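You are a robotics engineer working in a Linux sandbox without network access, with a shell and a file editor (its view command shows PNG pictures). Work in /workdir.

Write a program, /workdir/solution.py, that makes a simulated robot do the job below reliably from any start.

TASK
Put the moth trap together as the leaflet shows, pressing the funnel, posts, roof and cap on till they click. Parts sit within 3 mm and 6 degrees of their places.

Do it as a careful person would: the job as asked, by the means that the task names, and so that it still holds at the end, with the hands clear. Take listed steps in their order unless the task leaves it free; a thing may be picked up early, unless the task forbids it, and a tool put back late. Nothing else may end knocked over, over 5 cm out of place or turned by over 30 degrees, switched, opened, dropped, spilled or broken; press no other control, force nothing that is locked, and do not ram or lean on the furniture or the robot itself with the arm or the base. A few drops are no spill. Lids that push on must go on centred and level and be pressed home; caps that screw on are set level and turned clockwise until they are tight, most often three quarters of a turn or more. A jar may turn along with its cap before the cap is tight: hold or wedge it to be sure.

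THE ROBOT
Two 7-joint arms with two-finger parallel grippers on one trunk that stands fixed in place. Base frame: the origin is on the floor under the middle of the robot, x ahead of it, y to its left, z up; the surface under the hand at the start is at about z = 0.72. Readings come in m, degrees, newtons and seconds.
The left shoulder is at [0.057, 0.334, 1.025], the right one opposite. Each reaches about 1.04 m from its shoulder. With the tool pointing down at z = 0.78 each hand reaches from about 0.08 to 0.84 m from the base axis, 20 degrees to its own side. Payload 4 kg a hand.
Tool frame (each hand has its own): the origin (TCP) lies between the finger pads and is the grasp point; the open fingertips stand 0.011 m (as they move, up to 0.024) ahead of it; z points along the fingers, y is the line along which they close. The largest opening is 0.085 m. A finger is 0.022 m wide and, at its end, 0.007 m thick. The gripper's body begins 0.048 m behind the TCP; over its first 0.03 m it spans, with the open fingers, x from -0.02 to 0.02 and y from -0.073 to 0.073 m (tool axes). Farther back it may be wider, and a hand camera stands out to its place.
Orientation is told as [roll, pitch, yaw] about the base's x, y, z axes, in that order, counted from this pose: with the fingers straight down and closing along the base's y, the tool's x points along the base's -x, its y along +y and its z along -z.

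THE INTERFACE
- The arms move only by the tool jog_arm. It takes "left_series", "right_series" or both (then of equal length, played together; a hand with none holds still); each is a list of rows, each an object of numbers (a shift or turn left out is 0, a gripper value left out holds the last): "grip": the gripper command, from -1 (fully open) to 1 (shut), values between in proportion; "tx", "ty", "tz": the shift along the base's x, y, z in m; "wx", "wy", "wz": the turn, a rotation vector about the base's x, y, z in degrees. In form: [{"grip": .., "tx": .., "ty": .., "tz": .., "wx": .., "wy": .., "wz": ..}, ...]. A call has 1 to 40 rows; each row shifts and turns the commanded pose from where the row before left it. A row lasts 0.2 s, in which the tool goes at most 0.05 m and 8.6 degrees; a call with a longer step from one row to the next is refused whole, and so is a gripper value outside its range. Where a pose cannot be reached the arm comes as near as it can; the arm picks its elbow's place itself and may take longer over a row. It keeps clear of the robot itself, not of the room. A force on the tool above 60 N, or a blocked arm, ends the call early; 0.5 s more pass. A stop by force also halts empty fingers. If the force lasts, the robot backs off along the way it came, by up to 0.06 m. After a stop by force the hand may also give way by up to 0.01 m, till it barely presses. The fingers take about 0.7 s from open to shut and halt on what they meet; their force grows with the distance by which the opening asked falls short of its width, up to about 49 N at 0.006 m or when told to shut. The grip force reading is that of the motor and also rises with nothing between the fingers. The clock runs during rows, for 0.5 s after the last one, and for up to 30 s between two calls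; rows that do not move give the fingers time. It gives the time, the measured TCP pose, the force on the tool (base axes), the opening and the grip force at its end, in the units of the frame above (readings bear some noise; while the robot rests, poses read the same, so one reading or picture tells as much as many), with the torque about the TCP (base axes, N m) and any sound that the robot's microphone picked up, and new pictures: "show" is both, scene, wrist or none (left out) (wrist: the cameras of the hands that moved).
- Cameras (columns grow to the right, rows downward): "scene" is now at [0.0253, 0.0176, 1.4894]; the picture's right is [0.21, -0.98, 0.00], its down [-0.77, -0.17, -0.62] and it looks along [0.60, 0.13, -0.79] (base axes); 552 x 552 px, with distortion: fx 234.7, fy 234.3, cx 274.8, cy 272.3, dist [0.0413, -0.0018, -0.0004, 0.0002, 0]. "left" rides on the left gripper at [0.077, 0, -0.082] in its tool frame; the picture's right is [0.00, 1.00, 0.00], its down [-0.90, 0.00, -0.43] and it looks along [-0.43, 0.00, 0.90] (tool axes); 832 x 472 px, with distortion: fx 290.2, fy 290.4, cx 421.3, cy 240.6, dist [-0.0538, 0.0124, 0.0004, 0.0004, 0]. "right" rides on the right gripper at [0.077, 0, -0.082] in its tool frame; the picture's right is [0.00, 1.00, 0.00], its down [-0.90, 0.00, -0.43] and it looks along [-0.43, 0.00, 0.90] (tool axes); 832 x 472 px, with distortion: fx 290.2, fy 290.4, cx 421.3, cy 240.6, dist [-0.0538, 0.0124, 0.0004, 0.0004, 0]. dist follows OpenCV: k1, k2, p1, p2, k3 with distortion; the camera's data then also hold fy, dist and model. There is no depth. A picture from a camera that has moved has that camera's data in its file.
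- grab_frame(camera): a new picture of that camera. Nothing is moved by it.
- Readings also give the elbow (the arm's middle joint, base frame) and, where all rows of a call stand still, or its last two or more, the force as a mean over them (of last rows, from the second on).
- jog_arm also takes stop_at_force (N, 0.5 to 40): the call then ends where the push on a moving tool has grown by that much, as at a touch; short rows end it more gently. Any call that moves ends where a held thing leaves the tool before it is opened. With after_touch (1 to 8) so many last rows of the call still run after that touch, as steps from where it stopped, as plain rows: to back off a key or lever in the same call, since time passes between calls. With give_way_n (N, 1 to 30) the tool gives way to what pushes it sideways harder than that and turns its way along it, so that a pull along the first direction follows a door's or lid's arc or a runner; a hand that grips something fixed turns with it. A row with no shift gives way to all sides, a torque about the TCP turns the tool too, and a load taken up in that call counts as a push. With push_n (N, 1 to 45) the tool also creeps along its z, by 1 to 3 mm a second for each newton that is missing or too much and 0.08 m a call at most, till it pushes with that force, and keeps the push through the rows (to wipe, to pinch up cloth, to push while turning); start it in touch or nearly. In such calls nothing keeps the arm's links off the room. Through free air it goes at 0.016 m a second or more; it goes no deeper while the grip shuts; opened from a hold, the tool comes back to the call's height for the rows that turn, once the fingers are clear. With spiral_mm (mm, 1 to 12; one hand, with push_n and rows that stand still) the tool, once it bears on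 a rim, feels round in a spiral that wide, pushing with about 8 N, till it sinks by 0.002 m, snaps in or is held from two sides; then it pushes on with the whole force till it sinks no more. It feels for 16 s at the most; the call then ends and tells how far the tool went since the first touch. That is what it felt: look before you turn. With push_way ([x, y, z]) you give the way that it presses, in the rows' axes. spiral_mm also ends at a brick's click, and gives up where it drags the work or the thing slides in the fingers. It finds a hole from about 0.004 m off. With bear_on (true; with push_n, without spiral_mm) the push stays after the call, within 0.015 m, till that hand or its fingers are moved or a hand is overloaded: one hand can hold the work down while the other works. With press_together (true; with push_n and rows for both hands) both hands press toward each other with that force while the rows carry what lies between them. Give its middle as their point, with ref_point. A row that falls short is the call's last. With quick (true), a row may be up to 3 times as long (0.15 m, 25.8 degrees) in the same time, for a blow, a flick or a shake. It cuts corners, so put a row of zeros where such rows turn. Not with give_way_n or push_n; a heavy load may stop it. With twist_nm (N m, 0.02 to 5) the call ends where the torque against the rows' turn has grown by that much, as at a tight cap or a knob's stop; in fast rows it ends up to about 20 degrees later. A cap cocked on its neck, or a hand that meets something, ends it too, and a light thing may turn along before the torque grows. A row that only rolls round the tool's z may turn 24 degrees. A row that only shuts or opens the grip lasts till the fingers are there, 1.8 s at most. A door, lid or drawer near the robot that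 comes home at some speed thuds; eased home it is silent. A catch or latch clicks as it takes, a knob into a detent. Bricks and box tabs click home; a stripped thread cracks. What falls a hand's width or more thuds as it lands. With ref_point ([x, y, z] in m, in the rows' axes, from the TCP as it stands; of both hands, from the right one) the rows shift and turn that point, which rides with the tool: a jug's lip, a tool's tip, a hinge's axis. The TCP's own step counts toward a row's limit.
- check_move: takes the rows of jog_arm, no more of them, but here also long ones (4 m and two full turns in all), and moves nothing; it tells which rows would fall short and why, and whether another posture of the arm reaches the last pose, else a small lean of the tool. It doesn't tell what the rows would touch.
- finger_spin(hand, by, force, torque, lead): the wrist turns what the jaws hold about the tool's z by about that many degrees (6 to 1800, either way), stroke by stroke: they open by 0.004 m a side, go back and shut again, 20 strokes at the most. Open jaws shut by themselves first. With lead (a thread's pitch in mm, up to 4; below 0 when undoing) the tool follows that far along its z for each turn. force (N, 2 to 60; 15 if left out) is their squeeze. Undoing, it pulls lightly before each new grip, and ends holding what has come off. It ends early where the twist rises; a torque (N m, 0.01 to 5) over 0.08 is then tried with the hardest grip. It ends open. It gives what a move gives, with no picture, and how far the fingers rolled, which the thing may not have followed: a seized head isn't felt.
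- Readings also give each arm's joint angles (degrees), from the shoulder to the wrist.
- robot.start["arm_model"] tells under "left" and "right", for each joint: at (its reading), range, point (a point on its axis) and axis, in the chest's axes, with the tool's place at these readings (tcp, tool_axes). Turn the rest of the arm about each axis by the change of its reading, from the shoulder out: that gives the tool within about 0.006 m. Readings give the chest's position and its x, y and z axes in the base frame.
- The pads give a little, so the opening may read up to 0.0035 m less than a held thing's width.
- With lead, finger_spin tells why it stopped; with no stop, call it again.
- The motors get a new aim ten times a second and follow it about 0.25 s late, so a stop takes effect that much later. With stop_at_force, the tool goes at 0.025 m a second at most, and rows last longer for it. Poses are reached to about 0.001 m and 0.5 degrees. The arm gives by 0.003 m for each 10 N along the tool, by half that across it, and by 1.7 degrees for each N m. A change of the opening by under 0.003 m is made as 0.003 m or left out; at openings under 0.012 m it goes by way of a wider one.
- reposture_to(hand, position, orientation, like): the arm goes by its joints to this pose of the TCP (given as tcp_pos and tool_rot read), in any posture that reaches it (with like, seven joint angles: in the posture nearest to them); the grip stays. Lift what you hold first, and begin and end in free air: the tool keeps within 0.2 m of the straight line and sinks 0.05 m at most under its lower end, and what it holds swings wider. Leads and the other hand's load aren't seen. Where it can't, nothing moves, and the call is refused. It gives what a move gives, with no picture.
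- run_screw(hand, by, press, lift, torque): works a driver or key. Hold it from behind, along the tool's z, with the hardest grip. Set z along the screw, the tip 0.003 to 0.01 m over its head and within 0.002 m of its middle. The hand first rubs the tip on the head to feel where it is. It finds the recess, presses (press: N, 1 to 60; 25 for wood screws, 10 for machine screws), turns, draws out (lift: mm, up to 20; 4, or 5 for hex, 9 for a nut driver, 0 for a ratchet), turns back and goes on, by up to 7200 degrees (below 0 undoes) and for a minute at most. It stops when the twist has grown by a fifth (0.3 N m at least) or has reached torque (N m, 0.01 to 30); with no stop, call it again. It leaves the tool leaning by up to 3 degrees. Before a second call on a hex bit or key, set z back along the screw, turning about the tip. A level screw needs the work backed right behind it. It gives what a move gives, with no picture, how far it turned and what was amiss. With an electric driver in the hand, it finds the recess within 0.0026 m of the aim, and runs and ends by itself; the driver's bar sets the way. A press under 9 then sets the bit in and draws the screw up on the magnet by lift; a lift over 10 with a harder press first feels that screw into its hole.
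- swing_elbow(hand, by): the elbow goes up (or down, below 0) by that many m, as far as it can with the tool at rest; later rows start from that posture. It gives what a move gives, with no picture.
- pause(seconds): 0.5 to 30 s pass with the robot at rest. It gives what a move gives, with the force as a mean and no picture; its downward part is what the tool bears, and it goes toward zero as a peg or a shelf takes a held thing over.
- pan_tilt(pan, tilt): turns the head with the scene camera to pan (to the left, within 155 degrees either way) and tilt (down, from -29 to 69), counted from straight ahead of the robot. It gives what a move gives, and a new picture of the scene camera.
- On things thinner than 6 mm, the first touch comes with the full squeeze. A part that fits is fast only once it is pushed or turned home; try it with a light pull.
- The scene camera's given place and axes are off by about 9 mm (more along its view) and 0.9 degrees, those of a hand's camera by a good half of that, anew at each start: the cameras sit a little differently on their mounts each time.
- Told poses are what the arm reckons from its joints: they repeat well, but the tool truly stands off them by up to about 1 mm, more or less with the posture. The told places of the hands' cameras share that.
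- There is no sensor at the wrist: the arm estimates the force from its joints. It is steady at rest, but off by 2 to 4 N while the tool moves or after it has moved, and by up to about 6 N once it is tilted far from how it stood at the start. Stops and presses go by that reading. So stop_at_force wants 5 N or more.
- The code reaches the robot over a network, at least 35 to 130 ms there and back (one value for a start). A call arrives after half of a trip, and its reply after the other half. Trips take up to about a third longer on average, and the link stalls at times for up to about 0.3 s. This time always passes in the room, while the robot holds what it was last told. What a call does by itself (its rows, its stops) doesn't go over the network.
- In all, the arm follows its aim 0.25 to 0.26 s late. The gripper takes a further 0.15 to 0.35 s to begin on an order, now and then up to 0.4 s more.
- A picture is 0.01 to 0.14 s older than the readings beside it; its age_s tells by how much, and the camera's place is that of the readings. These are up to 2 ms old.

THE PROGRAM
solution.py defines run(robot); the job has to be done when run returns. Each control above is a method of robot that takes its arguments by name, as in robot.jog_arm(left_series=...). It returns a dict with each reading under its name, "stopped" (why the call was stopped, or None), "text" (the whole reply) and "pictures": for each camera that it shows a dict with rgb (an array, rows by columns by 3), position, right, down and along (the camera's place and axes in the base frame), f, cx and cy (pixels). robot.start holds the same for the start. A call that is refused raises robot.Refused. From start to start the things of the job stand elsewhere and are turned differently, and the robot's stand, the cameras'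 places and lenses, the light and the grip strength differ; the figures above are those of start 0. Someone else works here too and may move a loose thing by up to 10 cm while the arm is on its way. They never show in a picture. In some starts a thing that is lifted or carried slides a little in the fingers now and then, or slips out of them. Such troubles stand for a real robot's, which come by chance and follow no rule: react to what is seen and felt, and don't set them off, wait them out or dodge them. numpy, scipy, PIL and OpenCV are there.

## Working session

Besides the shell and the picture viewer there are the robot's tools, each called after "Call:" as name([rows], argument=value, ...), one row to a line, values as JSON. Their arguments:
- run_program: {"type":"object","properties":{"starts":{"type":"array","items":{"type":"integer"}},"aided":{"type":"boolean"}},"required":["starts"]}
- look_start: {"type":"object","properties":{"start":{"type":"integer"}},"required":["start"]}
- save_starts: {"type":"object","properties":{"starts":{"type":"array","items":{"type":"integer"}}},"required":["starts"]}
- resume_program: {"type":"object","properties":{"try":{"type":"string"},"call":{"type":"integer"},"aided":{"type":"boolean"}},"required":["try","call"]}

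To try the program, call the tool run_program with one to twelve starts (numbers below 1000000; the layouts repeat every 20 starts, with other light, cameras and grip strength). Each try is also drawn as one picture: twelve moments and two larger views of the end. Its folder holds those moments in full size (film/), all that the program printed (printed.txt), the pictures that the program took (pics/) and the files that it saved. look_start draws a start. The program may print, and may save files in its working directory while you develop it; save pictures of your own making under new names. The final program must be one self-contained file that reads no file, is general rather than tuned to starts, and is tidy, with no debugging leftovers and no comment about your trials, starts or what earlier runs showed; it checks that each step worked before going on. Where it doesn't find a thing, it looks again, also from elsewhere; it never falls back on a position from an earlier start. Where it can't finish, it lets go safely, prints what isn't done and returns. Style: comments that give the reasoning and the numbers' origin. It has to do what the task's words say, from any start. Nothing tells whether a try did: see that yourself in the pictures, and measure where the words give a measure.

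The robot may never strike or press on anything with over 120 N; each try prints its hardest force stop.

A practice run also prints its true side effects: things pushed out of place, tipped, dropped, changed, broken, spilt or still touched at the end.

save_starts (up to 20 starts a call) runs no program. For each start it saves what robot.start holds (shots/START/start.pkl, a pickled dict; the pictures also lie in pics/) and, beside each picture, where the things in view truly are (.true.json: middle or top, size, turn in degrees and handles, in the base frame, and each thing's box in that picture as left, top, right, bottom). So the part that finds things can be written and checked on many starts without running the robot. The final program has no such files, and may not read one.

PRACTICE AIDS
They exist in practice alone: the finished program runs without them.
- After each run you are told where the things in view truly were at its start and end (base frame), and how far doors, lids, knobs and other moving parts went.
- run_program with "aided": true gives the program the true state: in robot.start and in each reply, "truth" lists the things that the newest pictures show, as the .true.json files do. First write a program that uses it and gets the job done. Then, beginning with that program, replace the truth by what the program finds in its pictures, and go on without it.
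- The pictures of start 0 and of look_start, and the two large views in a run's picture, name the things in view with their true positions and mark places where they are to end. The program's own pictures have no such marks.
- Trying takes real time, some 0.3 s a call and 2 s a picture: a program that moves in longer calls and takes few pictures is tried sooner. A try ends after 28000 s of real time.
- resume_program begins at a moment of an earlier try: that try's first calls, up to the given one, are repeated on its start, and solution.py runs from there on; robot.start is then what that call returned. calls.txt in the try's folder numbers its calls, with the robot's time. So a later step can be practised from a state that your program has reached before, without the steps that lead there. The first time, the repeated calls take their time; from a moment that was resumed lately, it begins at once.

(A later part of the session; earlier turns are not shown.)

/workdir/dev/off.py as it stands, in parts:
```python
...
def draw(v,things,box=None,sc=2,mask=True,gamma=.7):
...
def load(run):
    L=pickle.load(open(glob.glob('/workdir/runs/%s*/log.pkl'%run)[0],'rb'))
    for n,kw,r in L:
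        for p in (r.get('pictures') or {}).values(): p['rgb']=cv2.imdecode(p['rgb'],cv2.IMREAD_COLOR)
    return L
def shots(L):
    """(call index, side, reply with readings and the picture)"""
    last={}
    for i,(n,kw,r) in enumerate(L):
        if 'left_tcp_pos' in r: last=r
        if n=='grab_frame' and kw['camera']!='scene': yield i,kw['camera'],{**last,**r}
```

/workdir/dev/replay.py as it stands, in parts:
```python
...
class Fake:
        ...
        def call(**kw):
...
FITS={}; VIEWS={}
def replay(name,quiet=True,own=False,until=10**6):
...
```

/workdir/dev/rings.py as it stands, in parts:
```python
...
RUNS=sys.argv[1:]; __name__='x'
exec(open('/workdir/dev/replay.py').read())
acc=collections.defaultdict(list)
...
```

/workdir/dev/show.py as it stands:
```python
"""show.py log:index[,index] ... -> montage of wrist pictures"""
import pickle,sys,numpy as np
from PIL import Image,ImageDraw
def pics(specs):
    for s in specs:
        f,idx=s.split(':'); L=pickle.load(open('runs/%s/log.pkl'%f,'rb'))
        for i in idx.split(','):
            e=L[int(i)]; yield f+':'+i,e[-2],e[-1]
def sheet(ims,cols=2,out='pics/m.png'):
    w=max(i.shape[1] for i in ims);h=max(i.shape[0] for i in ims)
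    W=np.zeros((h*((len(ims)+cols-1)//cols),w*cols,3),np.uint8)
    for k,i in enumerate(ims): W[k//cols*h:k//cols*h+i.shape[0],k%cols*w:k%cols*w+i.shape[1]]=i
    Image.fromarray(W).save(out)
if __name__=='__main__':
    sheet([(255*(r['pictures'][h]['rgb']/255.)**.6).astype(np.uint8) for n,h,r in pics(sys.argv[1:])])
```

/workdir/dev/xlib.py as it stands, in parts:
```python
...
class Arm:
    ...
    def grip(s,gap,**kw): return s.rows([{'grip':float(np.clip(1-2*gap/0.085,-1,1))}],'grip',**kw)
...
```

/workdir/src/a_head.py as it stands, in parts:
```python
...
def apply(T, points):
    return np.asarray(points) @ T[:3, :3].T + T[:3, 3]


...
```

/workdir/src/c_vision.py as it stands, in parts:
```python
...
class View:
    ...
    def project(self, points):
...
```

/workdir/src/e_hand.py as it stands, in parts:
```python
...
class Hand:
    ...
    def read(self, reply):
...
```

```bash
cd /workdir && cat dev/tr.py dev/replay.py dev/zoom.py; for s in 50 51 54; do echo == $s; grep -B12 -A3 SETBACK runs/019_start$s/notes.txt | grep -v press | cut -c1-200 | head -50; done
```

```text
"""tr.py RUN NAME [from to]: the truth of a thing whenever it changes, with sounds and stops"""
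import pickle,glob,sys
L=pickle.load(open(glob.glob('/workdir/runs/%s*/log.pkl'%sys.argv[1])[0],'rb'))
a,b=(int(sys.argv[3]),int(sys.argv[4])) if len(sys.argv)>3 else (0,10**6)
seen=set()
for i,(n,kw,r) in enumerate(L):
    out=[]
    if n=='grab_frame':
        for t in r.get('truth') or []:
            key=(t['name'],tuple(t['centre']),t.get('tilt'))
            if sys.argv[2] in t['name'] and key not in seen: seen.add(key); out.append('%s yaw %s tilt %s'%(t['centre'],t['yaw'],t.get('tilt')))
    out+=[l for l in r.get('text','').splitlines() if 'heard' in l]
    if r.get('stopped') and 'as was asked' not in r['stopped']: out.append(r['stopped'][:120])
    if out and a<=i<=b: print(i,'; '.join(out))
"""replay.py RUN [-q] [call,call..]: replay a logged run through the current sources (or the run's own with -o);
stops when the calls diverge in kind; draws the last fit made at each given call"""
exec(open('/workdir/dev/off.py').read())
class End(BaseException): pass
class Fake:
    class Refused(Exception): pass
    def __init__(s,L): s.L=L; s.start=L[0][2]; s.i=0
    def __getattr__(s,name):
        def call(**kw):
            global LAST
            fix=lambda kw: any(k.endswith('series') and len(v)==1 and 'tx' in v[0] for k,v in kw.items())
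            nxt=lambda: s.i+1<len(s.L) and fix(s.L[s.i+1][1])
            if fix(kw) and not nxt(): return LAST
            while not fix(kw) and nxt(): s.i+=1
            s.i+=1
            if s.i>=len(s.L) or s.L[s.i][0]!=name: raise End(s.i,name)
            LAST=s.L[s.i][2]
            if 'refused' in LAST: raise s.Refused(LAST['refused'])
            return LAST
        return call
FITS={}; VIEWS={}
def replay(name,quiet=True,own=False,until=10**6):
    global R,note,adjust
    if own:
        src=open(glob.glob('/workdir/runs/%s*/solution.py'%name)[0]).read().split('# ---- development wrapper')[0]
        exec(compile(src,'own','exec'),globals())
    R=Fake(load(name)[:until]); _n=note; _a=adjust; _i=View.__init__
    def note(*a):
        if not quiet: _n(R.i+1,*a)
    def init(s,p,h): _i(s,p,h); s.rgb=p['rgb']; s.call=R.i; s.truth=R.L[R.i][2].get('truth'); s.gap=h.gap; VIEWS[R.i]=s
    def adjust(things,views,*a,**k):
        before=[copy.copy(t) for t in things]
        _a(things,views,*a,**k); FITS.setdefault(R.i,[]).append(([copy.copy(t) for t in things],list(views),before,[copy.copy(t) for t in k.get('behind',())]))
    View.__init__=init
    try: run(R)
    except End as e: print('end of log',e.__context__ or e)
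    finally: note=_n; adjust=_a; View.__init__=_i
if __name__=='__main__':
    args=[a for a in sys.argv[1:] if a[0]!='-']
    calls=[int(c) for c in args[1].split(',')] if len(args)>1 else []
    replay(args[0],'-q' in sys.argv,'-o' in sys.argv,max(calls)+1 if calls else 10**6)
    ims=[]
    for c in calls:
        c=max(k for k in VIEWS if k<=c)
        things=FITS[c][-1][0] if c in FITS else []
        ims.append(draw(VIEWS[c],things,(200,20,640,400) if '-w' not in sys.argv else None,1.4 if '-w' not in sys.argv else 1,gamma=.8))
    if ims: sheet(ims,3 if '-w' not in sys.argv else 2)
"""zoom.py RUN:call:cx:cy:half ... -> enlarged crops"""
exec(open('/workdir/dev/off.py').read())
ims=[]; logs={}
for s in sys.argv[1:]:
    run_,c,x,y,h=s.split(':'); c,x,y,h=map(int,(c,x,y,h))
    L=logs.setdefault(run_,None) or load(run_); logs[run_]=L
    rgb=list(L[c][2]['pictures'].values())[0]['rgb']
    rgb=(255*(rgb/255.)**.6).astype(np.uint8)
    ims.append(np.array(Image.fromarray(rgb).crop((x-h,y-h,x+h,y+h)).resize((480,480),Image.LANCZOS)))
sheet(ims,min(3,len(ims)))
== 50
28 calibrate [0.95, 0.91, 0.93, 0.83, 0.84] [ 1.72  2.58 -0.77 -0.43  0.04  0.12] [ 7.48 -3.02 -3.68 -0.22  0.34 -0.18]
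28 found trap [ 612.64 -168.5   718.83] -0.24 0.93 next is on False
28 found roof [ 702.38 -425.7   732.6     1.      0.91]
28 found funnel [685.09 152.96 753.38   1.     0.95]
28 found cap [651.51 -18.   727.64   1.     0.95]
28 found lure cage [841.76 337.18 756.24   1.     0.82]
28 found post 1 [ 516.76 -290.35  758.04    1.      0.78] [ 516.29 -340.54  757.74    1.      0.73] [ 515.54 -390.6   757.9     1.      0.85]
29 plan bucket right 0.31 [  0.54  -0.18   0.82 -80.26   1.21  -5.39   0.  ] [  0.4   -0.05   0.82 -60.     2.85  -4.94   0.  ]
32 follow [ 613.14 -168.52  769.06] [0.29 0.2  0.23] 1.0 216
34 follow [ 621.36 -175.65  770.76] [ 8.22 -7.12  1.7 ] 0.05 20
34 SETBACK bucket it is not where it was
55 found trap [ 639.71 -116.62  719.29] -0.21 0.97 next is on False
55 found roof [ 702.15 -425.74  732.56    1.      0.93]
55 found funnel [685.3  153.15 753.51   1.     0.91]
--
199 down 10.84 [-0.22 -0.31 10.84] [ 1.8  0.5 -0.1]
202 measure trap [466.39   2.38 719.27] [ 0.01 -0.45 -0.73] -104.53 0.84 231 held [-0.31  0.09 -0.71] [ 0.17 -2.39  0.02] 0.72 31
204 measure trap [466.97   2.5  719.15] [ 0.34  0.13 -0.85] -104.31 0.82 145 held [0.29 0.46 0.84] [-1.41  4.16  0.09] 0.73 40
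207 down 10.79 [ 0.31  0.26 10.79] [ 1.1  0.  -0.7]
210 measure trap [466.55   2.52 719.25] [-0.22  0.06 -0.75] -104.54 0.84 232 held [-0.35  0.04 -0.91] [ 0.36 -3.17  0.03] 0.74 32
212 measure trap [466.58   2.61 719.31] [-0.2   0.22 -0.69] -104.21 0.84 148 held [0.17 0.35 0.61] [-1.07  3.03  0.05] 0.66 33
218 down 0.33 [-0.22  1.88  0.33] [ 1.7  0.2 -0.3]
225 follow [466.18   2.39 822.88] [-0.51 -0.35 -1.12] 0.79 229
225 inspect 3.21 1.9 0.73 38 clicked True
225 SETBACK post 3 it does not sit in its place
247 found trap [465.67   2.26 719.43] -105.26 0.87 next is on True
247 found roof [ 702.57 -425.16  732.52    1.      0.92]
247 found cap [651.29 -17.89 727.55   1.     0.98]
== 51
156 measure trap [671.83  81.52 720.1 ] [-0.02 -0.1   0.1 ] 42.84 0.87 205 held [-0.11  0.13 -0.34] [-0.33 -0.6  -0.  ] 0.84 26
162 down 1.28 [ 0.61 -0.36  1.27] [0.4 0.6 1.4]
174 follow [670.89  80.22 825.1 ] [-0.6 -1.2  1.1] 0.85 334
174 inspect 3.09 2.74 0.96 44 clicked True
174 SETBACK post 3 it does not sit in its place
194 found trap [670.1   79.96 720.31] 44.54 0.85 next is on True
194 found roof [ 637.76 -164.16  732.97    1.      0.96]
194 found cap [807.52 467.5  727.54   1.     0.95]
194 found lure cage [530.02 107.2  756.33   1.     0.84]
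196 SETBACK post 3 the left arm did not get where it was sent (None)
215 found trap [670.83  79.99 720.52] 44.52 0.86 next is on True
215 found roof [ 637.83 -163.56  733.46    1.      0.96]
215 found cap [808.24 467.31 728.15   1.     0.97]
215 found lure cage [530.34 107.34 756.74   1.     0.93]
217 SETBACK post 3 the left arm did not get where it was sent (None)
236 found trap [670.41  79.96 720.39] 44.53 0.87 next is on True
236 found roof [ 637.77 -163.54  733.43    1.      0.97]
236 found cap [806.59 466.54 728.55   1.     0.97]
236 found lure cage [529.97 107.23 756.87   1.     0.91]
238 SETBACK post 3 the left arm did not get where it was sent (None)
257 found trap [670.25  80.04 720.3 ] 44.58 0.86 next is on True
257 found roof [ 637.92 -164.2   733.03    1.      0.96]
257 found cap [806.8  466.53 728.07   1.     0.95]
257 found lure cage [530.05 107.01 756.35   1.     0.84]
259 SETBACK post 3 the left arm did not get where it was sent (None)
278 found trap [670.71  79.83 720.47] 44.56 0.87 next is on True
278 found roof [ 637.43 -163.41  733.92    1.      0.96]
278 found cap [807.8  467.97 727.93   1.     0.96]
278 found lure cage [530.27 107.24 756.88   1.     0.92]
280 SETBACK post 3 the left arm did not get where it was sent (None)
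299 found trap [670.51  79.82 720.3 ] 44.53 0.87 next is on True
299 found roof [ 637.93 -163.82  733.28    1.      0.96]
299 found cap [806.99 467.16 728.15   1.     0.97]
299 found lure cage [529.95 107.24 756.66   1.     0.92]
301 SETBACK post 3 the left arm did not get where it was sent (None)
== 54
94 inspect 1.24 0.61 0.69 36 clicked True
95 plan post 2 right 1.71 [  0.46  -0.35   0.78 -90.01   0.02  -0.02   0.  ] [  0.4   -0.07   0.92 -58.68   0.1   -0.02   0.  ]
98 follow [ 459.15 -349.58  757.86] [-0.99 -0.77 -0.16] 0.54 34
100 follow [ 459.24 -349.87  757.75] [ 0.09 -0.28 -0.11] 0.64 85
107 gripped 12.9 [0.26 0.25 0.39]
109 measure trap [ 398.41 -124.52  720.13] [0.16 0.59 0.13] -28.47 0.83 269 held [-0.16 -0.06 -0.08] [ 0.09 -0.26  0.  ] 0.69 31
111 measure trap [ 398.14 -124.71  720.01] [-0.26 -0.23  0.01] -28.37 0.82 249 held [-0.38  0.09 -0.45] [-0.29 -2.66 -0.  ] 0.68 30
117 down 1.38 [0.51 0.3  1.38] [-0.3 -0.1  1.7]
123 follow [ 398.68 -124.27  823.84] [ 0.64  0.81 -0.16] 0.66 187
123 inspect 0.0 0.09 0.0 0 clicked True
123 SETBACK post 2 it does not sit in its place
144 found trap [ 398.14 -125.19  720.11] -27.57 0.85 next is on True
144 found roof [ 675.68 -198.49  733.1     1.      0.96]
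144 found cap [338.07 178.83 728.47   1.     0.82]
```

```bash
cd /workdir && grep -B8 -A40 SETBACK runs/019_start52/notes.txt | grep -v press | cut -c1-220 | head -60; python dev/tr.py runs/019_start52 post 140 190 | tail -40
```

```text
165 follow [389.99 -82.06 823.54] [-0.13 -0.04 -0.46] 0.77 209
165 inspect 1.78 1.15 0.6 32 clicked True
166 plan post 3 right 1.7 [  0.49  -0.36   0.78 -90.     0.02  -0.02   0.  ] [  0.37  -0.14   0.92 -59.66  -0.13  -0.11   0.  ]
169 follow [ 490.62 -359.67  757.87] [-1.14  0.17 -0.15] 0.57 36
171 follow [ 490.65 -359.84  757.88] [ 0.03 -0.17  0.01] 0.62 81
177 gripped 12.9 [ 0.27  0.04 -0.44]
178 SETBACK post 3 it slipped out of the fingers
199 found trap [389.35 -82.11 719.75] 15.17 0.75 next is on False
199 found roof [ 701.19 -398.33  733.1     1.      0.95]
199 found cap [648.76 312.05 728.28   1.     0.91]
199 found lure cage [418.63 314.93 756.22   1.     0.92]
199 found post 3 [ 685.67 -465.45  721.23    0.01    0.75] [ 764.44 -431.6   727.01    0.02    0.75] [ 386.77 -185.02  725.46   -0.01    0.82]
199 SETBACK post 3 no hand can get at it
219 found trap [389.23 -82.17 720.14] 15.12 0.8 next is on False
219 found roof [ 701.83 -398.    733.29    1.      0.91]
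219 found cap [648.1  312.13 728.48   1.     0.98]
219 found lure cage [418.16 315.17 756.34   1.     0.91]
219 found post 3 [ 388.62 -184.86  757.6     1.      0.59]
221 plan post 3 left 7.26 [ 0.39 -0.19  0.78 60.78 10.64 -5.74  0.  ] [  0.37  -0.14   0.92  30.13   5.96 -10.47   0.  ]
224 follow [ 391.19 -184.96  758.  ] [ 2.57 -0.1   0.4 ] 0.22 15
224 SETBACK post 3 it is not where it was
244 found trap [389.24 -82.42 719.95] 15.1 0.82 next is on False
244 found roof [ 701.52 -398.57  732.84    1.      0.91]
244 found cap [648.47 311.77 728.76   1.     0.92]
244 found lure cage [418.12 314.59 756.43   1.     0.89]
244 found post 3 [ 650.01 -452.98  723.11    0.14    0.95] [ 387.23 -185.11  726.09    0.04    0.88] [ 750.33 -343.75  725.26   -0.04    0.59]
244 SETBACK post 3 no hand can get at it
264 found trap [389.21 -82.35 719.76] 15.11 0.77 next is on False
264 found roof [ 701.37 -398.25  733.23    1.      0.95]
264 found cap [648.55 311.95 728.43   1.     0.87]
264 found lure cage [418.85 314.91 756.39   1.     0.93]
264 found post 3 [ 387.14 -184.7   725.39   -0.02    0.85]
264 SETBACK post 3 no hand can get at it
284 found trap [389.25 -82.15 720.07] 15.16 0.8 next is on False
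284 found roof [ 701.77 -397.58  732.98    1.      0.92]
284 found cap [647.79 312.15 728.54   1.     0.96]
284 found lure cage [418.15 315.07 756.4    1.     0.89]
284 found post 3 [ 388.53 -184.95  757.5     1.      0.58]
286 plan post 3 left 7.23 [ 0.39 -0.19  0.78 61.37 10.7  -5.61  0.  ] [  0.37  -0.14   0.92  30.17   5.97 -10.49   0.  ]
289 follow [ 391.01 -185.06  758.02] [ 2.48 -0.11  0.51] 0.21 14
289 SETBACK post 3 it is not where it was
309 found trap [389.25 -82.54 720.  ] 15.12 0.83 next is on False
309 found roof [ 701.38 -398.44  732.99    1.      0.92]
309 found cap [648.71 311.69 728.95   1.     0.91]
309 found lure cage [418.57 314.71 755.88   1.     0.88]
309 found post 3 [ 387.18 -185.12  726.52    0.05    0.89]
309 SETBACK post 3 no hand can get at itTraceback (most recent call last):
  File "/workdir/dev/tr.py", line 3, in <module>
    L=pickle.load(open(glob.glob('/workdir/runs/%s*/log.pkl'%sys.argv[1])[0],'rb'))
                       ~~~~~~~~~~~~~~~~~~~~~~~~~~~~~~~~~~~~~~~~~~~~~~~~~~^^^
IndexError: list index out of range
```

```bash
cd /workdir && cat dev/off.py; python dev/tr.py 019_start52 post 160 200 | tail; ls pics | head -50
```

```text
"""offline helpers: exec the sources, make Views from logged replies, draw"""
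import glob,pickle,json,sys,time
sys.path.insert(0,'/workdir/dev')
for f in sorted(glob.glob('/workdir/src/*.py')): exec(compile(open(f).read(),f,'exec'))
def note(*a): print(' '.join(str(np.round(x,2)) if isinstance(x,(float,np.ndarray,np.floating)) else str(x) for x in a))
from PIL import Image
from show import sheet
np.set_printoptions(precision=4,suppress=True,linewidth=200)
NOMINAL=pose(np.c_[[0,1,0],[-np.cos(.44454),0,-np.sin(.44454)],[-np.sin(.44454),0,np.cos(.44454)]],(.077,0,-.082))
class FakeHand:
    def __init__(s,side): s.side=side; s.mount=s.told_mount=NOMINAL.copy(); s.calibrated=False
    def view(s,r):
        h=s.side
        s.tool=pose(Rotation.from_euler('xyz',r[h+'_tool_rot'],degrees=True).as_matrix()@DOWNWARD,r[h+'_tcp_pos']); s.gap=r[h+'_finger_gap']
        v=View(r['pictures'][h],s); v.rgb=r['pictures'][h]['rgb']; v.truth=r.get('truth'); return v
NAMES={'trap bucket':BUCKET,'trap funnel':FUNNEL,'trap post':POST,'trap roof':ROOF,'lure cage':CAGE,'cage cap':CAP}
def true_things(truth,name=None):
    return [Thing(NAMES[t['name']],shift(*t['centre'][:2],t['foot_top_z'][0])@turn(z=t['yaw']+90)) for t in truth if t['name'] in NAMES and name in(None,t['name'])]
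def draw(v,things,box=None,sc=2,mask=True,gamma=.7):
    E=[Edges(v,t,[o for o in things if o is not t]) for t in things]
    if box is None: box=(0,0,832,472)
    elif box=='auto':
        A=np.concatenate([e.pixels for e in E]); box=np.r_[A.min(0)-15,A.max(0)+15].astype(int)
    rgb=(255*(v.rgb/255)**gamma).astype(np.uint8)
    if mask:
        m=(v.colours==HIDDEN).astype(np.uint8); rgb[(cv2.dilate(m,np.ones((3,3),np.uint8))-m)>0]=(0,120,255)
    im=np.array(Image.fromarray(rgb).crop(tuple(box)).resize((int((box[2]-box[0])*sc),int((box[3]-box[1])*sc)),Image.BICUBIC))
    for e in E:
        for p,m in zip(e.pixels,(e.misfit(2) if 'view' in vars(e) else e.misfit(v,2))):
            q=(p-box[:2]+.5)*sc-.5
            cv2.circle(im,tuple((q*16).astype(int)),int(8*max(sc,1.5)**.7),(255,0,255) if not np.isfinite(m) else (255,0,0) if abs(m)>1 else (0,0,255),-1,cv2.LINE_AA,4)
    return im
def desc(T): return '%s yaw %.2f tilt %s'%(T[:3,3]*1000,heading(T[:3,0]),swing(UP,T[:3,2])[:2].round(2))
def load(run):
    L=pickle.load(open(glob.glob('/workdir/runs/%s*/log.pkl'%run)[0],'rb'))
    for n,kw,r in L:
        for p in (r.get('pictures') or {}).values(): p['rgb']=cv2.imdecode(p['rgb'],cv2.IMREAD_COLOR)
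    return L
def shots(L):
    """(call index, side, reply with readings and the picture)"""
    last={}
    for i,(n,kw,r) in enumerate(L):
        if 'left_tcp_pos' in r: last=r
        if n=='grab_frame' and kw['camera']!='scene': yield i,kw['camera'],{**last,**r}
160 heard: snap
164 [0.347, -0.04, 0.897] yaw -56.0 tilt 0
177 heard: thud; stopped in row 18 (right hand): the held thing left the tool; the commanded pose is now the measured one
182 [0.387, -0.184, 0.727] yaw 129.0 tilt 90
all_scene.png
h.png
leaf003.png
leaf005.png
leaf006.png
leaf007.png
leaf009.png
m.png
m2.png
```

View /workdir/pics/leaf005.png

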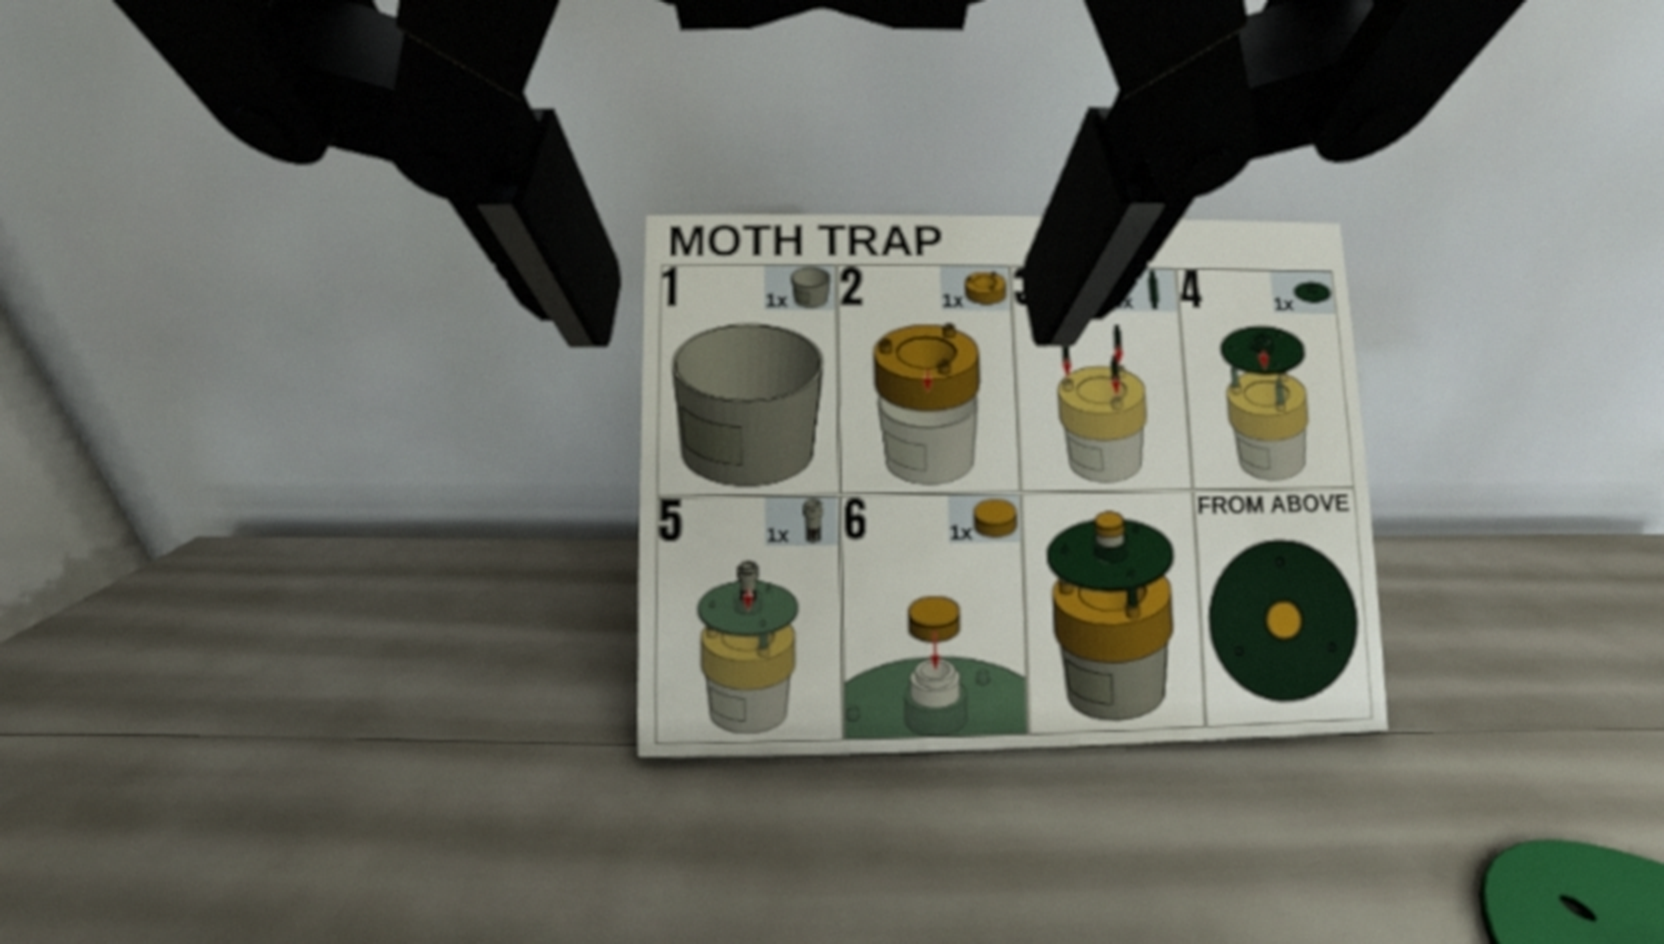

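```bash
cd /workdir; cat dev/show.py; python - <<'E'
exec(open('/workdir/dev/off.py').read())
L=load('019_start52')
for i,s,r in shots(L):
    if 180<i<230:
        for t in r['truth']:
            if 'post' in t['name'] and t.get('tilt',0)>45: print(i,s,t)
E
```

```text
"""show.py log:index[,index] ... -> montage of wrist pictures"""
import pickle,sys,numpy as np
from PIL import Image,ImageDraw
def pics(specs):
    for s in specs:
        f,idx=s.split(':'); L=pickle.load(open('runs/%s/log.pkl'%f,'rb'))
        for i in idx.split(','):
            e=L[int(i)]; yield f+':'+i,e[-2],e[-1]
def sheet(ims,cols=2,out='pics/m.png'):
    w=max(i.shape[1] for i in ims);h=max(i.shape[0] for i in ims)
    W=np.zeros((h*((len(ims)+cols-1)//cols),w*cols,3),np.uint8)
    for k,i in enumerate(ims): W[k//cols*h:k//cols*h+i.shape[0],k%cols*w:k%cols*w+i.shape[1]]=i
    Image.fromarray(W).save(out)
if __name__=='__main__':
    sheet([(255*(r['pictures'][h]['rgb']/255.)**.6).astype(np.uint8) for n,h,r in pics(sys.argv[1:])])
182 left {'name': 'trap post', 'centre': [0.387, -0.184, 0.727], 'size': [0.013, 0.013, 0.061], 'yaw': 129.0, 'tilt': 90, 'foot_top_z': [0.717, 0.736]}
184 left {'name': 'trap post', 'centre': [0.387, -0.184, 0.727], 'size': [0.013, 0.013, 0.061], 'yaw': 129.0, 'tilt': 90, 'foot_top_z': [0.717, 0.736]}
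186 left {'name': 'trap post', 'centre': [0.387, -0.184, 0.727], 'size': [0.013, 0.013, 0.061], 'yaw': 129.0, 'tilt': 90, 'foot_top_z': [0.717, 0.736]}
188 left {'name': 'trap post', 'centre': [0.387, -0.184, 0.727], 'size': [0.013, 0.013, 0.061], 'yaw': 129.0, 'tilt': 90, 'foot_top_z': [0.717, 0.736]}
192 right {'name': 'trap post', 'centre': [0.387, -0.184, 0.727], 'size': [0.013, 0.013, 0.061], 'yaw': 129.0, 'tilt': 90, 'foot_top_z': [0.717, 0.736]}
194 right {'name': 'trap post', 'centre': [0.387, -0.184, 0.727], 'size': [0.013, 0.013, 0.061], 'yaw': 129.0, 'tilt': 90, 'foot_top_z': [0.717, 0.736]}
196 right {'name': 'trap post', 'centre': [0.387, -0.184, 0.727], 'size': [0.013, 0.013, 0.061], 'yaw': 129.0, 'tilt': 90, 'foot_top_z': [0.717, 0.736]}
198 right {'name': 'trap post', 'centre': [0.387, -0.184, 0.727], 'size': [0.013, 0.013, 0.061], 'yaw': 129.0, 'tilt': 90, 'foot_top_z': [0.717, 0.736]}
202 left {'name': 'trap post', 'centre': [0.387, -0.184, 0.727], 'size': [0.013, 0.013, 0.061], 'yaw': 129.0, 'tilt': 90, 'foot_top_z': [0.717, 0.736]}
204 left {'name': 'trap post', 'centre': [0.387, -0.184, 0.727], 'size': [0.013, 0.013, 0.061], 'yaw': 129.0, 'tilt': 90, 'foot_top_z': [0.717, 0.736]}
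206 left {'name': 'trap post', 'centre': [0.387, -0.184, 0.727], 'size': [0.013, 0.013, 0.061], 'yaw': 129.0, 'tilt': 90, 'foot_top_z': [0.717, 0.736]}
208 left {'name': 'trap post', 'centre': [0.387, -0.184, 0.727], 'size': [0.013, 0.013, 0.061], 'yaw': 129.0, 'tilt': 90, 'foot_top_z': [0.717, 0.736]}
212 right {'name': 'trap post', 'centre': [0.387, -0.184, 0.727], 'size': [0.013, 0.013, 0.061], 'yaw': 129.0, 'tilt': 90, 'foot_top_z': [0.717, 0.736]}
214 right {'name': 'trap post', 'centre': [0.387, -0.184, 0.727], 'size': [0.013, 0.013, 0.061], 'yaw': 129.0, 'tilt': 90, 'foot_top_z': [0.717, 0.736]}
216 right {'name': 'trap post', 'centre': [0.387, -0.184, 0.727], 'size': [0.013, 0.013, 0.061], 'yaw': 129.0, 'tilt': 90, 'foot_top_z': [0.717, 0.736]}
218 right {'name': 'trap post', 'centre': [0.387, -0.184, 0.727], 'size': [0.013, 0.013, 0.061], 'yaw': 129.0, 'tilt': 90, 'foot_top_z': [0.717, 0.736]}
223 left {'name': 'trap post', 'centre': [0.387, -0.184, 0.727], 'size': [0.013, 0.013, 0.061], 'yaw': 129.0, 'tilt': 90, 'foot_top_z': [0.717, 0.736]}
227 left {'name': 'trap post', 'centre': [0.387, -0.184, 0.727], 'size': [0.013, 0.013, 0.061], 'yaw': 129.0, 'tilt': 90, 'foot_top_z': [0.717, 0.736]}
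229 left {'name': 'trap post', 'centre': [0.387, -0.184, 0.727], 'size': [0.013, 0.013, 0.061], 'yaw': 129.0, 'tilt': 90, 'foot_top_z': [0.717, 0.736]}
```

```bash
cd /workdir
cat > dev/held.py <<'E'
"""held.py RUN...: true place of the held thing in the tool's axes at every picture while gripping"""
import pickle,glob,sys,numpy as np
from scipy.spatial.transform import Rotation as Ro
np.set_printoptions(suppress=True,linewidth=200)
for f in sorted(sum((glob.glob('/workdir/runs/%s*/log.pkl'%a) for a in sys.argv[1:]),[])):
    L=pickle.load(open(f,'rb')); last={}; known={}; grip={}; out=[]
    for i,(n,kw,r) in enumerate(L):
        if 'left_tcp_pos' in r: last=r
        for t in (r.get('truth') or []) if n=='grab_frame' else []: pass
        for h in('left','right'):
            p=np.array(last[h+'_tcp_pos']); R=Ro.from_euler('xyz',last[h+'_tool_rot'],degrees=True).as_matrix()@np.diag([-1,1,-1])
            holding=last[h+'_grasp_force']>15 and last[h+'_finger_gap']>.003
            if holding and h not in grip and known:
                t=min(known,key=lambda t:np.linalg.norm(np.array(t['centre'])-p) if 'trap' in t['name'] or t['name'] in('lure cage','cage cap') else 9)
                grip[h]=(t['name'],R.T@(np.array(t['centre'])-p),R.T@[0,0,1],i)
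            if not holding: grip.pop(h,None)
            if h in grip and n=='grab_frame' and kw['camera']==h:
                name,c0,up,i0=grip[h]
                ts=[t for t in r['truth'] if t['name']==name]
                if ts:
                    t=min(ts,key=lambda t:np.linalg.norm(np.array(t['centre'])-p))
                    d=(R.T@(np.array(t['centre'])-p)-c0)*1000; tilt=np.degrees(np.arccos((R@up)[2]))
                    if np.abs(d).max()>1.8 or abs(t.get('tilt',0)-tilt)>2: out.append('%d %s %s tilt %s/%.0f'%(i,name,d.round(1),t.get('tilt'),tilt))
        if n=='grab_frame' and r.get('truth'): known=r['truth']
        if 'left the tool' in (r.get('stopped') or ''): out.append('%d LOST'%i)
    print(f.split('/')[-2],'; '.join(out))
E
python dev/held.py 014 015 016 018 019
```

```text
014_start22 40 trap funnel [-7.1  0.   1.2] tilt 3/0
015_start21 
016_start40 
016_start43 185 trap roof [-0.8 -0.3  2.2] tilt 0/0
016_start44 50 trap funnel [-8.5  1.2 -0.1] tilt 2/0; 86 trap post [-0.6 -1.8 -0.5] tilt 0/0; 95 trap post [-0.1 -2.   0.2] tilt 1/2; 97 trap post [-0.2 -2.1 -0.2] tilt 0/1; 241 trap post [ 0.3 -0.9  0.2] tilt 179/91; 243 trap post [-0.4 -1.6  0.6] tilt 179/91
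016_start45 
016_start46 139 LOST
016_start47 
016_start48 65 trap funnel [-5.5  1.8  0.2] tilt 1/1; 67 trap funnel [-5.4  1.4  0.8] tilt 1/1
016_start49 246 lure cage [-0.6  1.8 -0. ] tilt 0/0
018_start45 182 trap roof [0.3 0.8 2.7] tilt 0/0; 191 trap roof [0.1 1.  2.2] tilt 0/0; 193 trap roof [0.6 0.4 2.9] tilt 0/0
019_start50 89 trap funnel [-6.4 -0.1  0.6] tilt 1/0; 324 cage cap [-0.2 -2.3  0.6] tilt 1/1
019_start51 
019_start52 70 trap funnel [-5.6  0.2  0.2] tilt 0/0; 72 trap funnel [-5.   0.4  0.3] tilt 0/0; 177 LOST
019_start53 262 cage cap [1.2 2.  0.8] tilt 0/0; 264 cage cap [1.9 0.9 0.3] tilt 1/1
019_start54 191 trap roof [-2.1  0.2  0.2] tilt 0/0
019_start55 
019_start56 
019_start57 /workdir/dev/held.py:22: RuntimeWarning: invalid value encountered in arccos
  d=(R.T@(np.array(t['centre'])-p)-c0)*1000; tilt=np.degrees(np.arccos((R@up)[2]))
```

```bash
cd /workdir && export OMP_NUM_THREADS=1 OPENBLAS_NUM_THREADS=1 && cat > dev/zfit.py <<'E'
"""zfit.py RUN:call[,call..] ...: zoomed overlay of the smallest thing last fitted at these calls (-o own sources)"""
import sys
argv=sys.argv[1:]; sys.argv=['x']; __name__='z'
exec(open('/workdir/dev/replay.py').read())
ims=[]
for a in [a for a in argv if a[0]!='-']:
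    r,cs=a.split(':'); cs=[int(c) for c in cs.split(',')]; FITS.clear(); VIEWS.clear()
    replay(r,True,'-o' in argv,max(cs)+1)
    for c in cs:
        c=max(k for k in VIEWS if k<=c); v=VIEWS[c]; things,_,_,behind=FITS[c][-1]
        t=min(things,key=lambda t:t.shape.radius); p=v.project(apply(t.T,[[0,0,0],[0,0,t.shape.height]])); m=p.mean(0).astype(int); h=int(max(np.abs(p-m).max()+15,40))
        ims.append(draw(v,things+behind,np.r_[m-h,m+h],400/(2*h),gamma=.6))
        if '-r' in argv: ims.append(draw(v,[],np.r_[m-h,m+h],400/(2*h),mask=False,gamma=.6))
sheet(ims,4)
E
python dev/zfit.py 019_start54:100,111,123 019_start50:202,204,225 -r
```

```text
post 2: it does not sit in its place
Not fitted: post 2, post 3, roof, lure cage, cap
end of log (124, 'jog_arm')Traceback (most recent call last):
  File "/workdir/dev/zfit.py", line 12, in <module>
    ims.append(draw(v,things+behind,np.r_[m-h,m+h],400/(2*h),gamma=.6))
               ~~~~^^^^^^^^^^^^^^^^^^^^^^^^^^^^^^^^^^^^^^^^^^^^^^^^^^^
  File "<string>", line 22, in draw
ValueError: The truth value of an array with more than one element is ambiguous. Use a.any() or a.all()
```

View /workdir/pics/m.png

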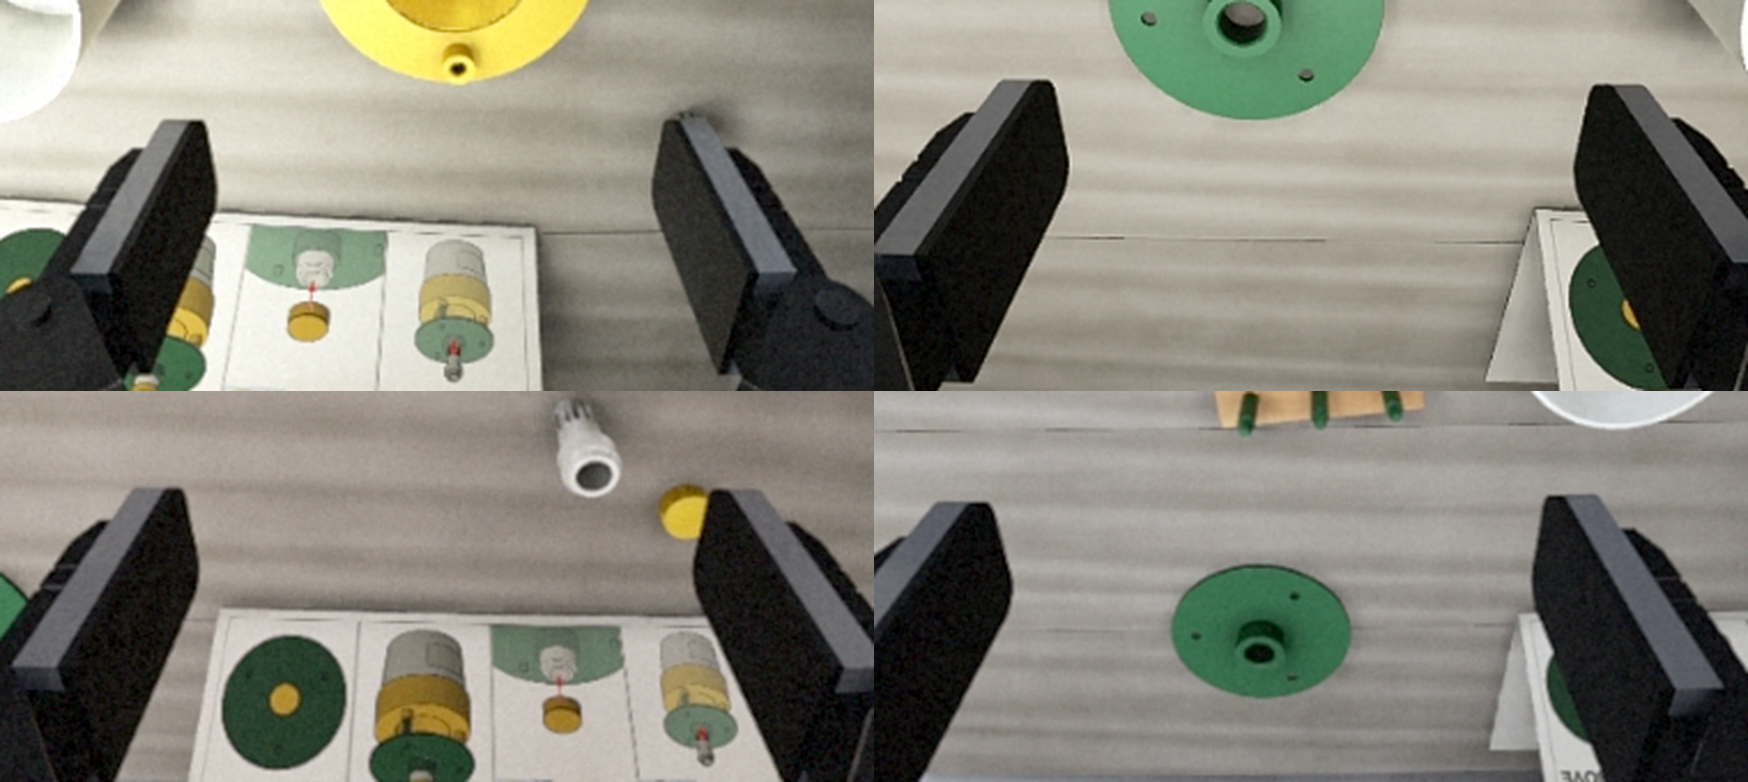

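```bash
cd /workdir && export OMP_NUM_THREADS=1 OPENBLAS_NUM_THREADS=1 && sed -i 's/np.r_\[m-h,m+h\]/tuple(np.r_[m-h,m+h])/g' dev/zfit.py && python dev/zfit.py 019_start54:100,111,123 019_start50:202,204,225 -r | tail -1
```

```text
end of log (226, 'jog_arm')
```

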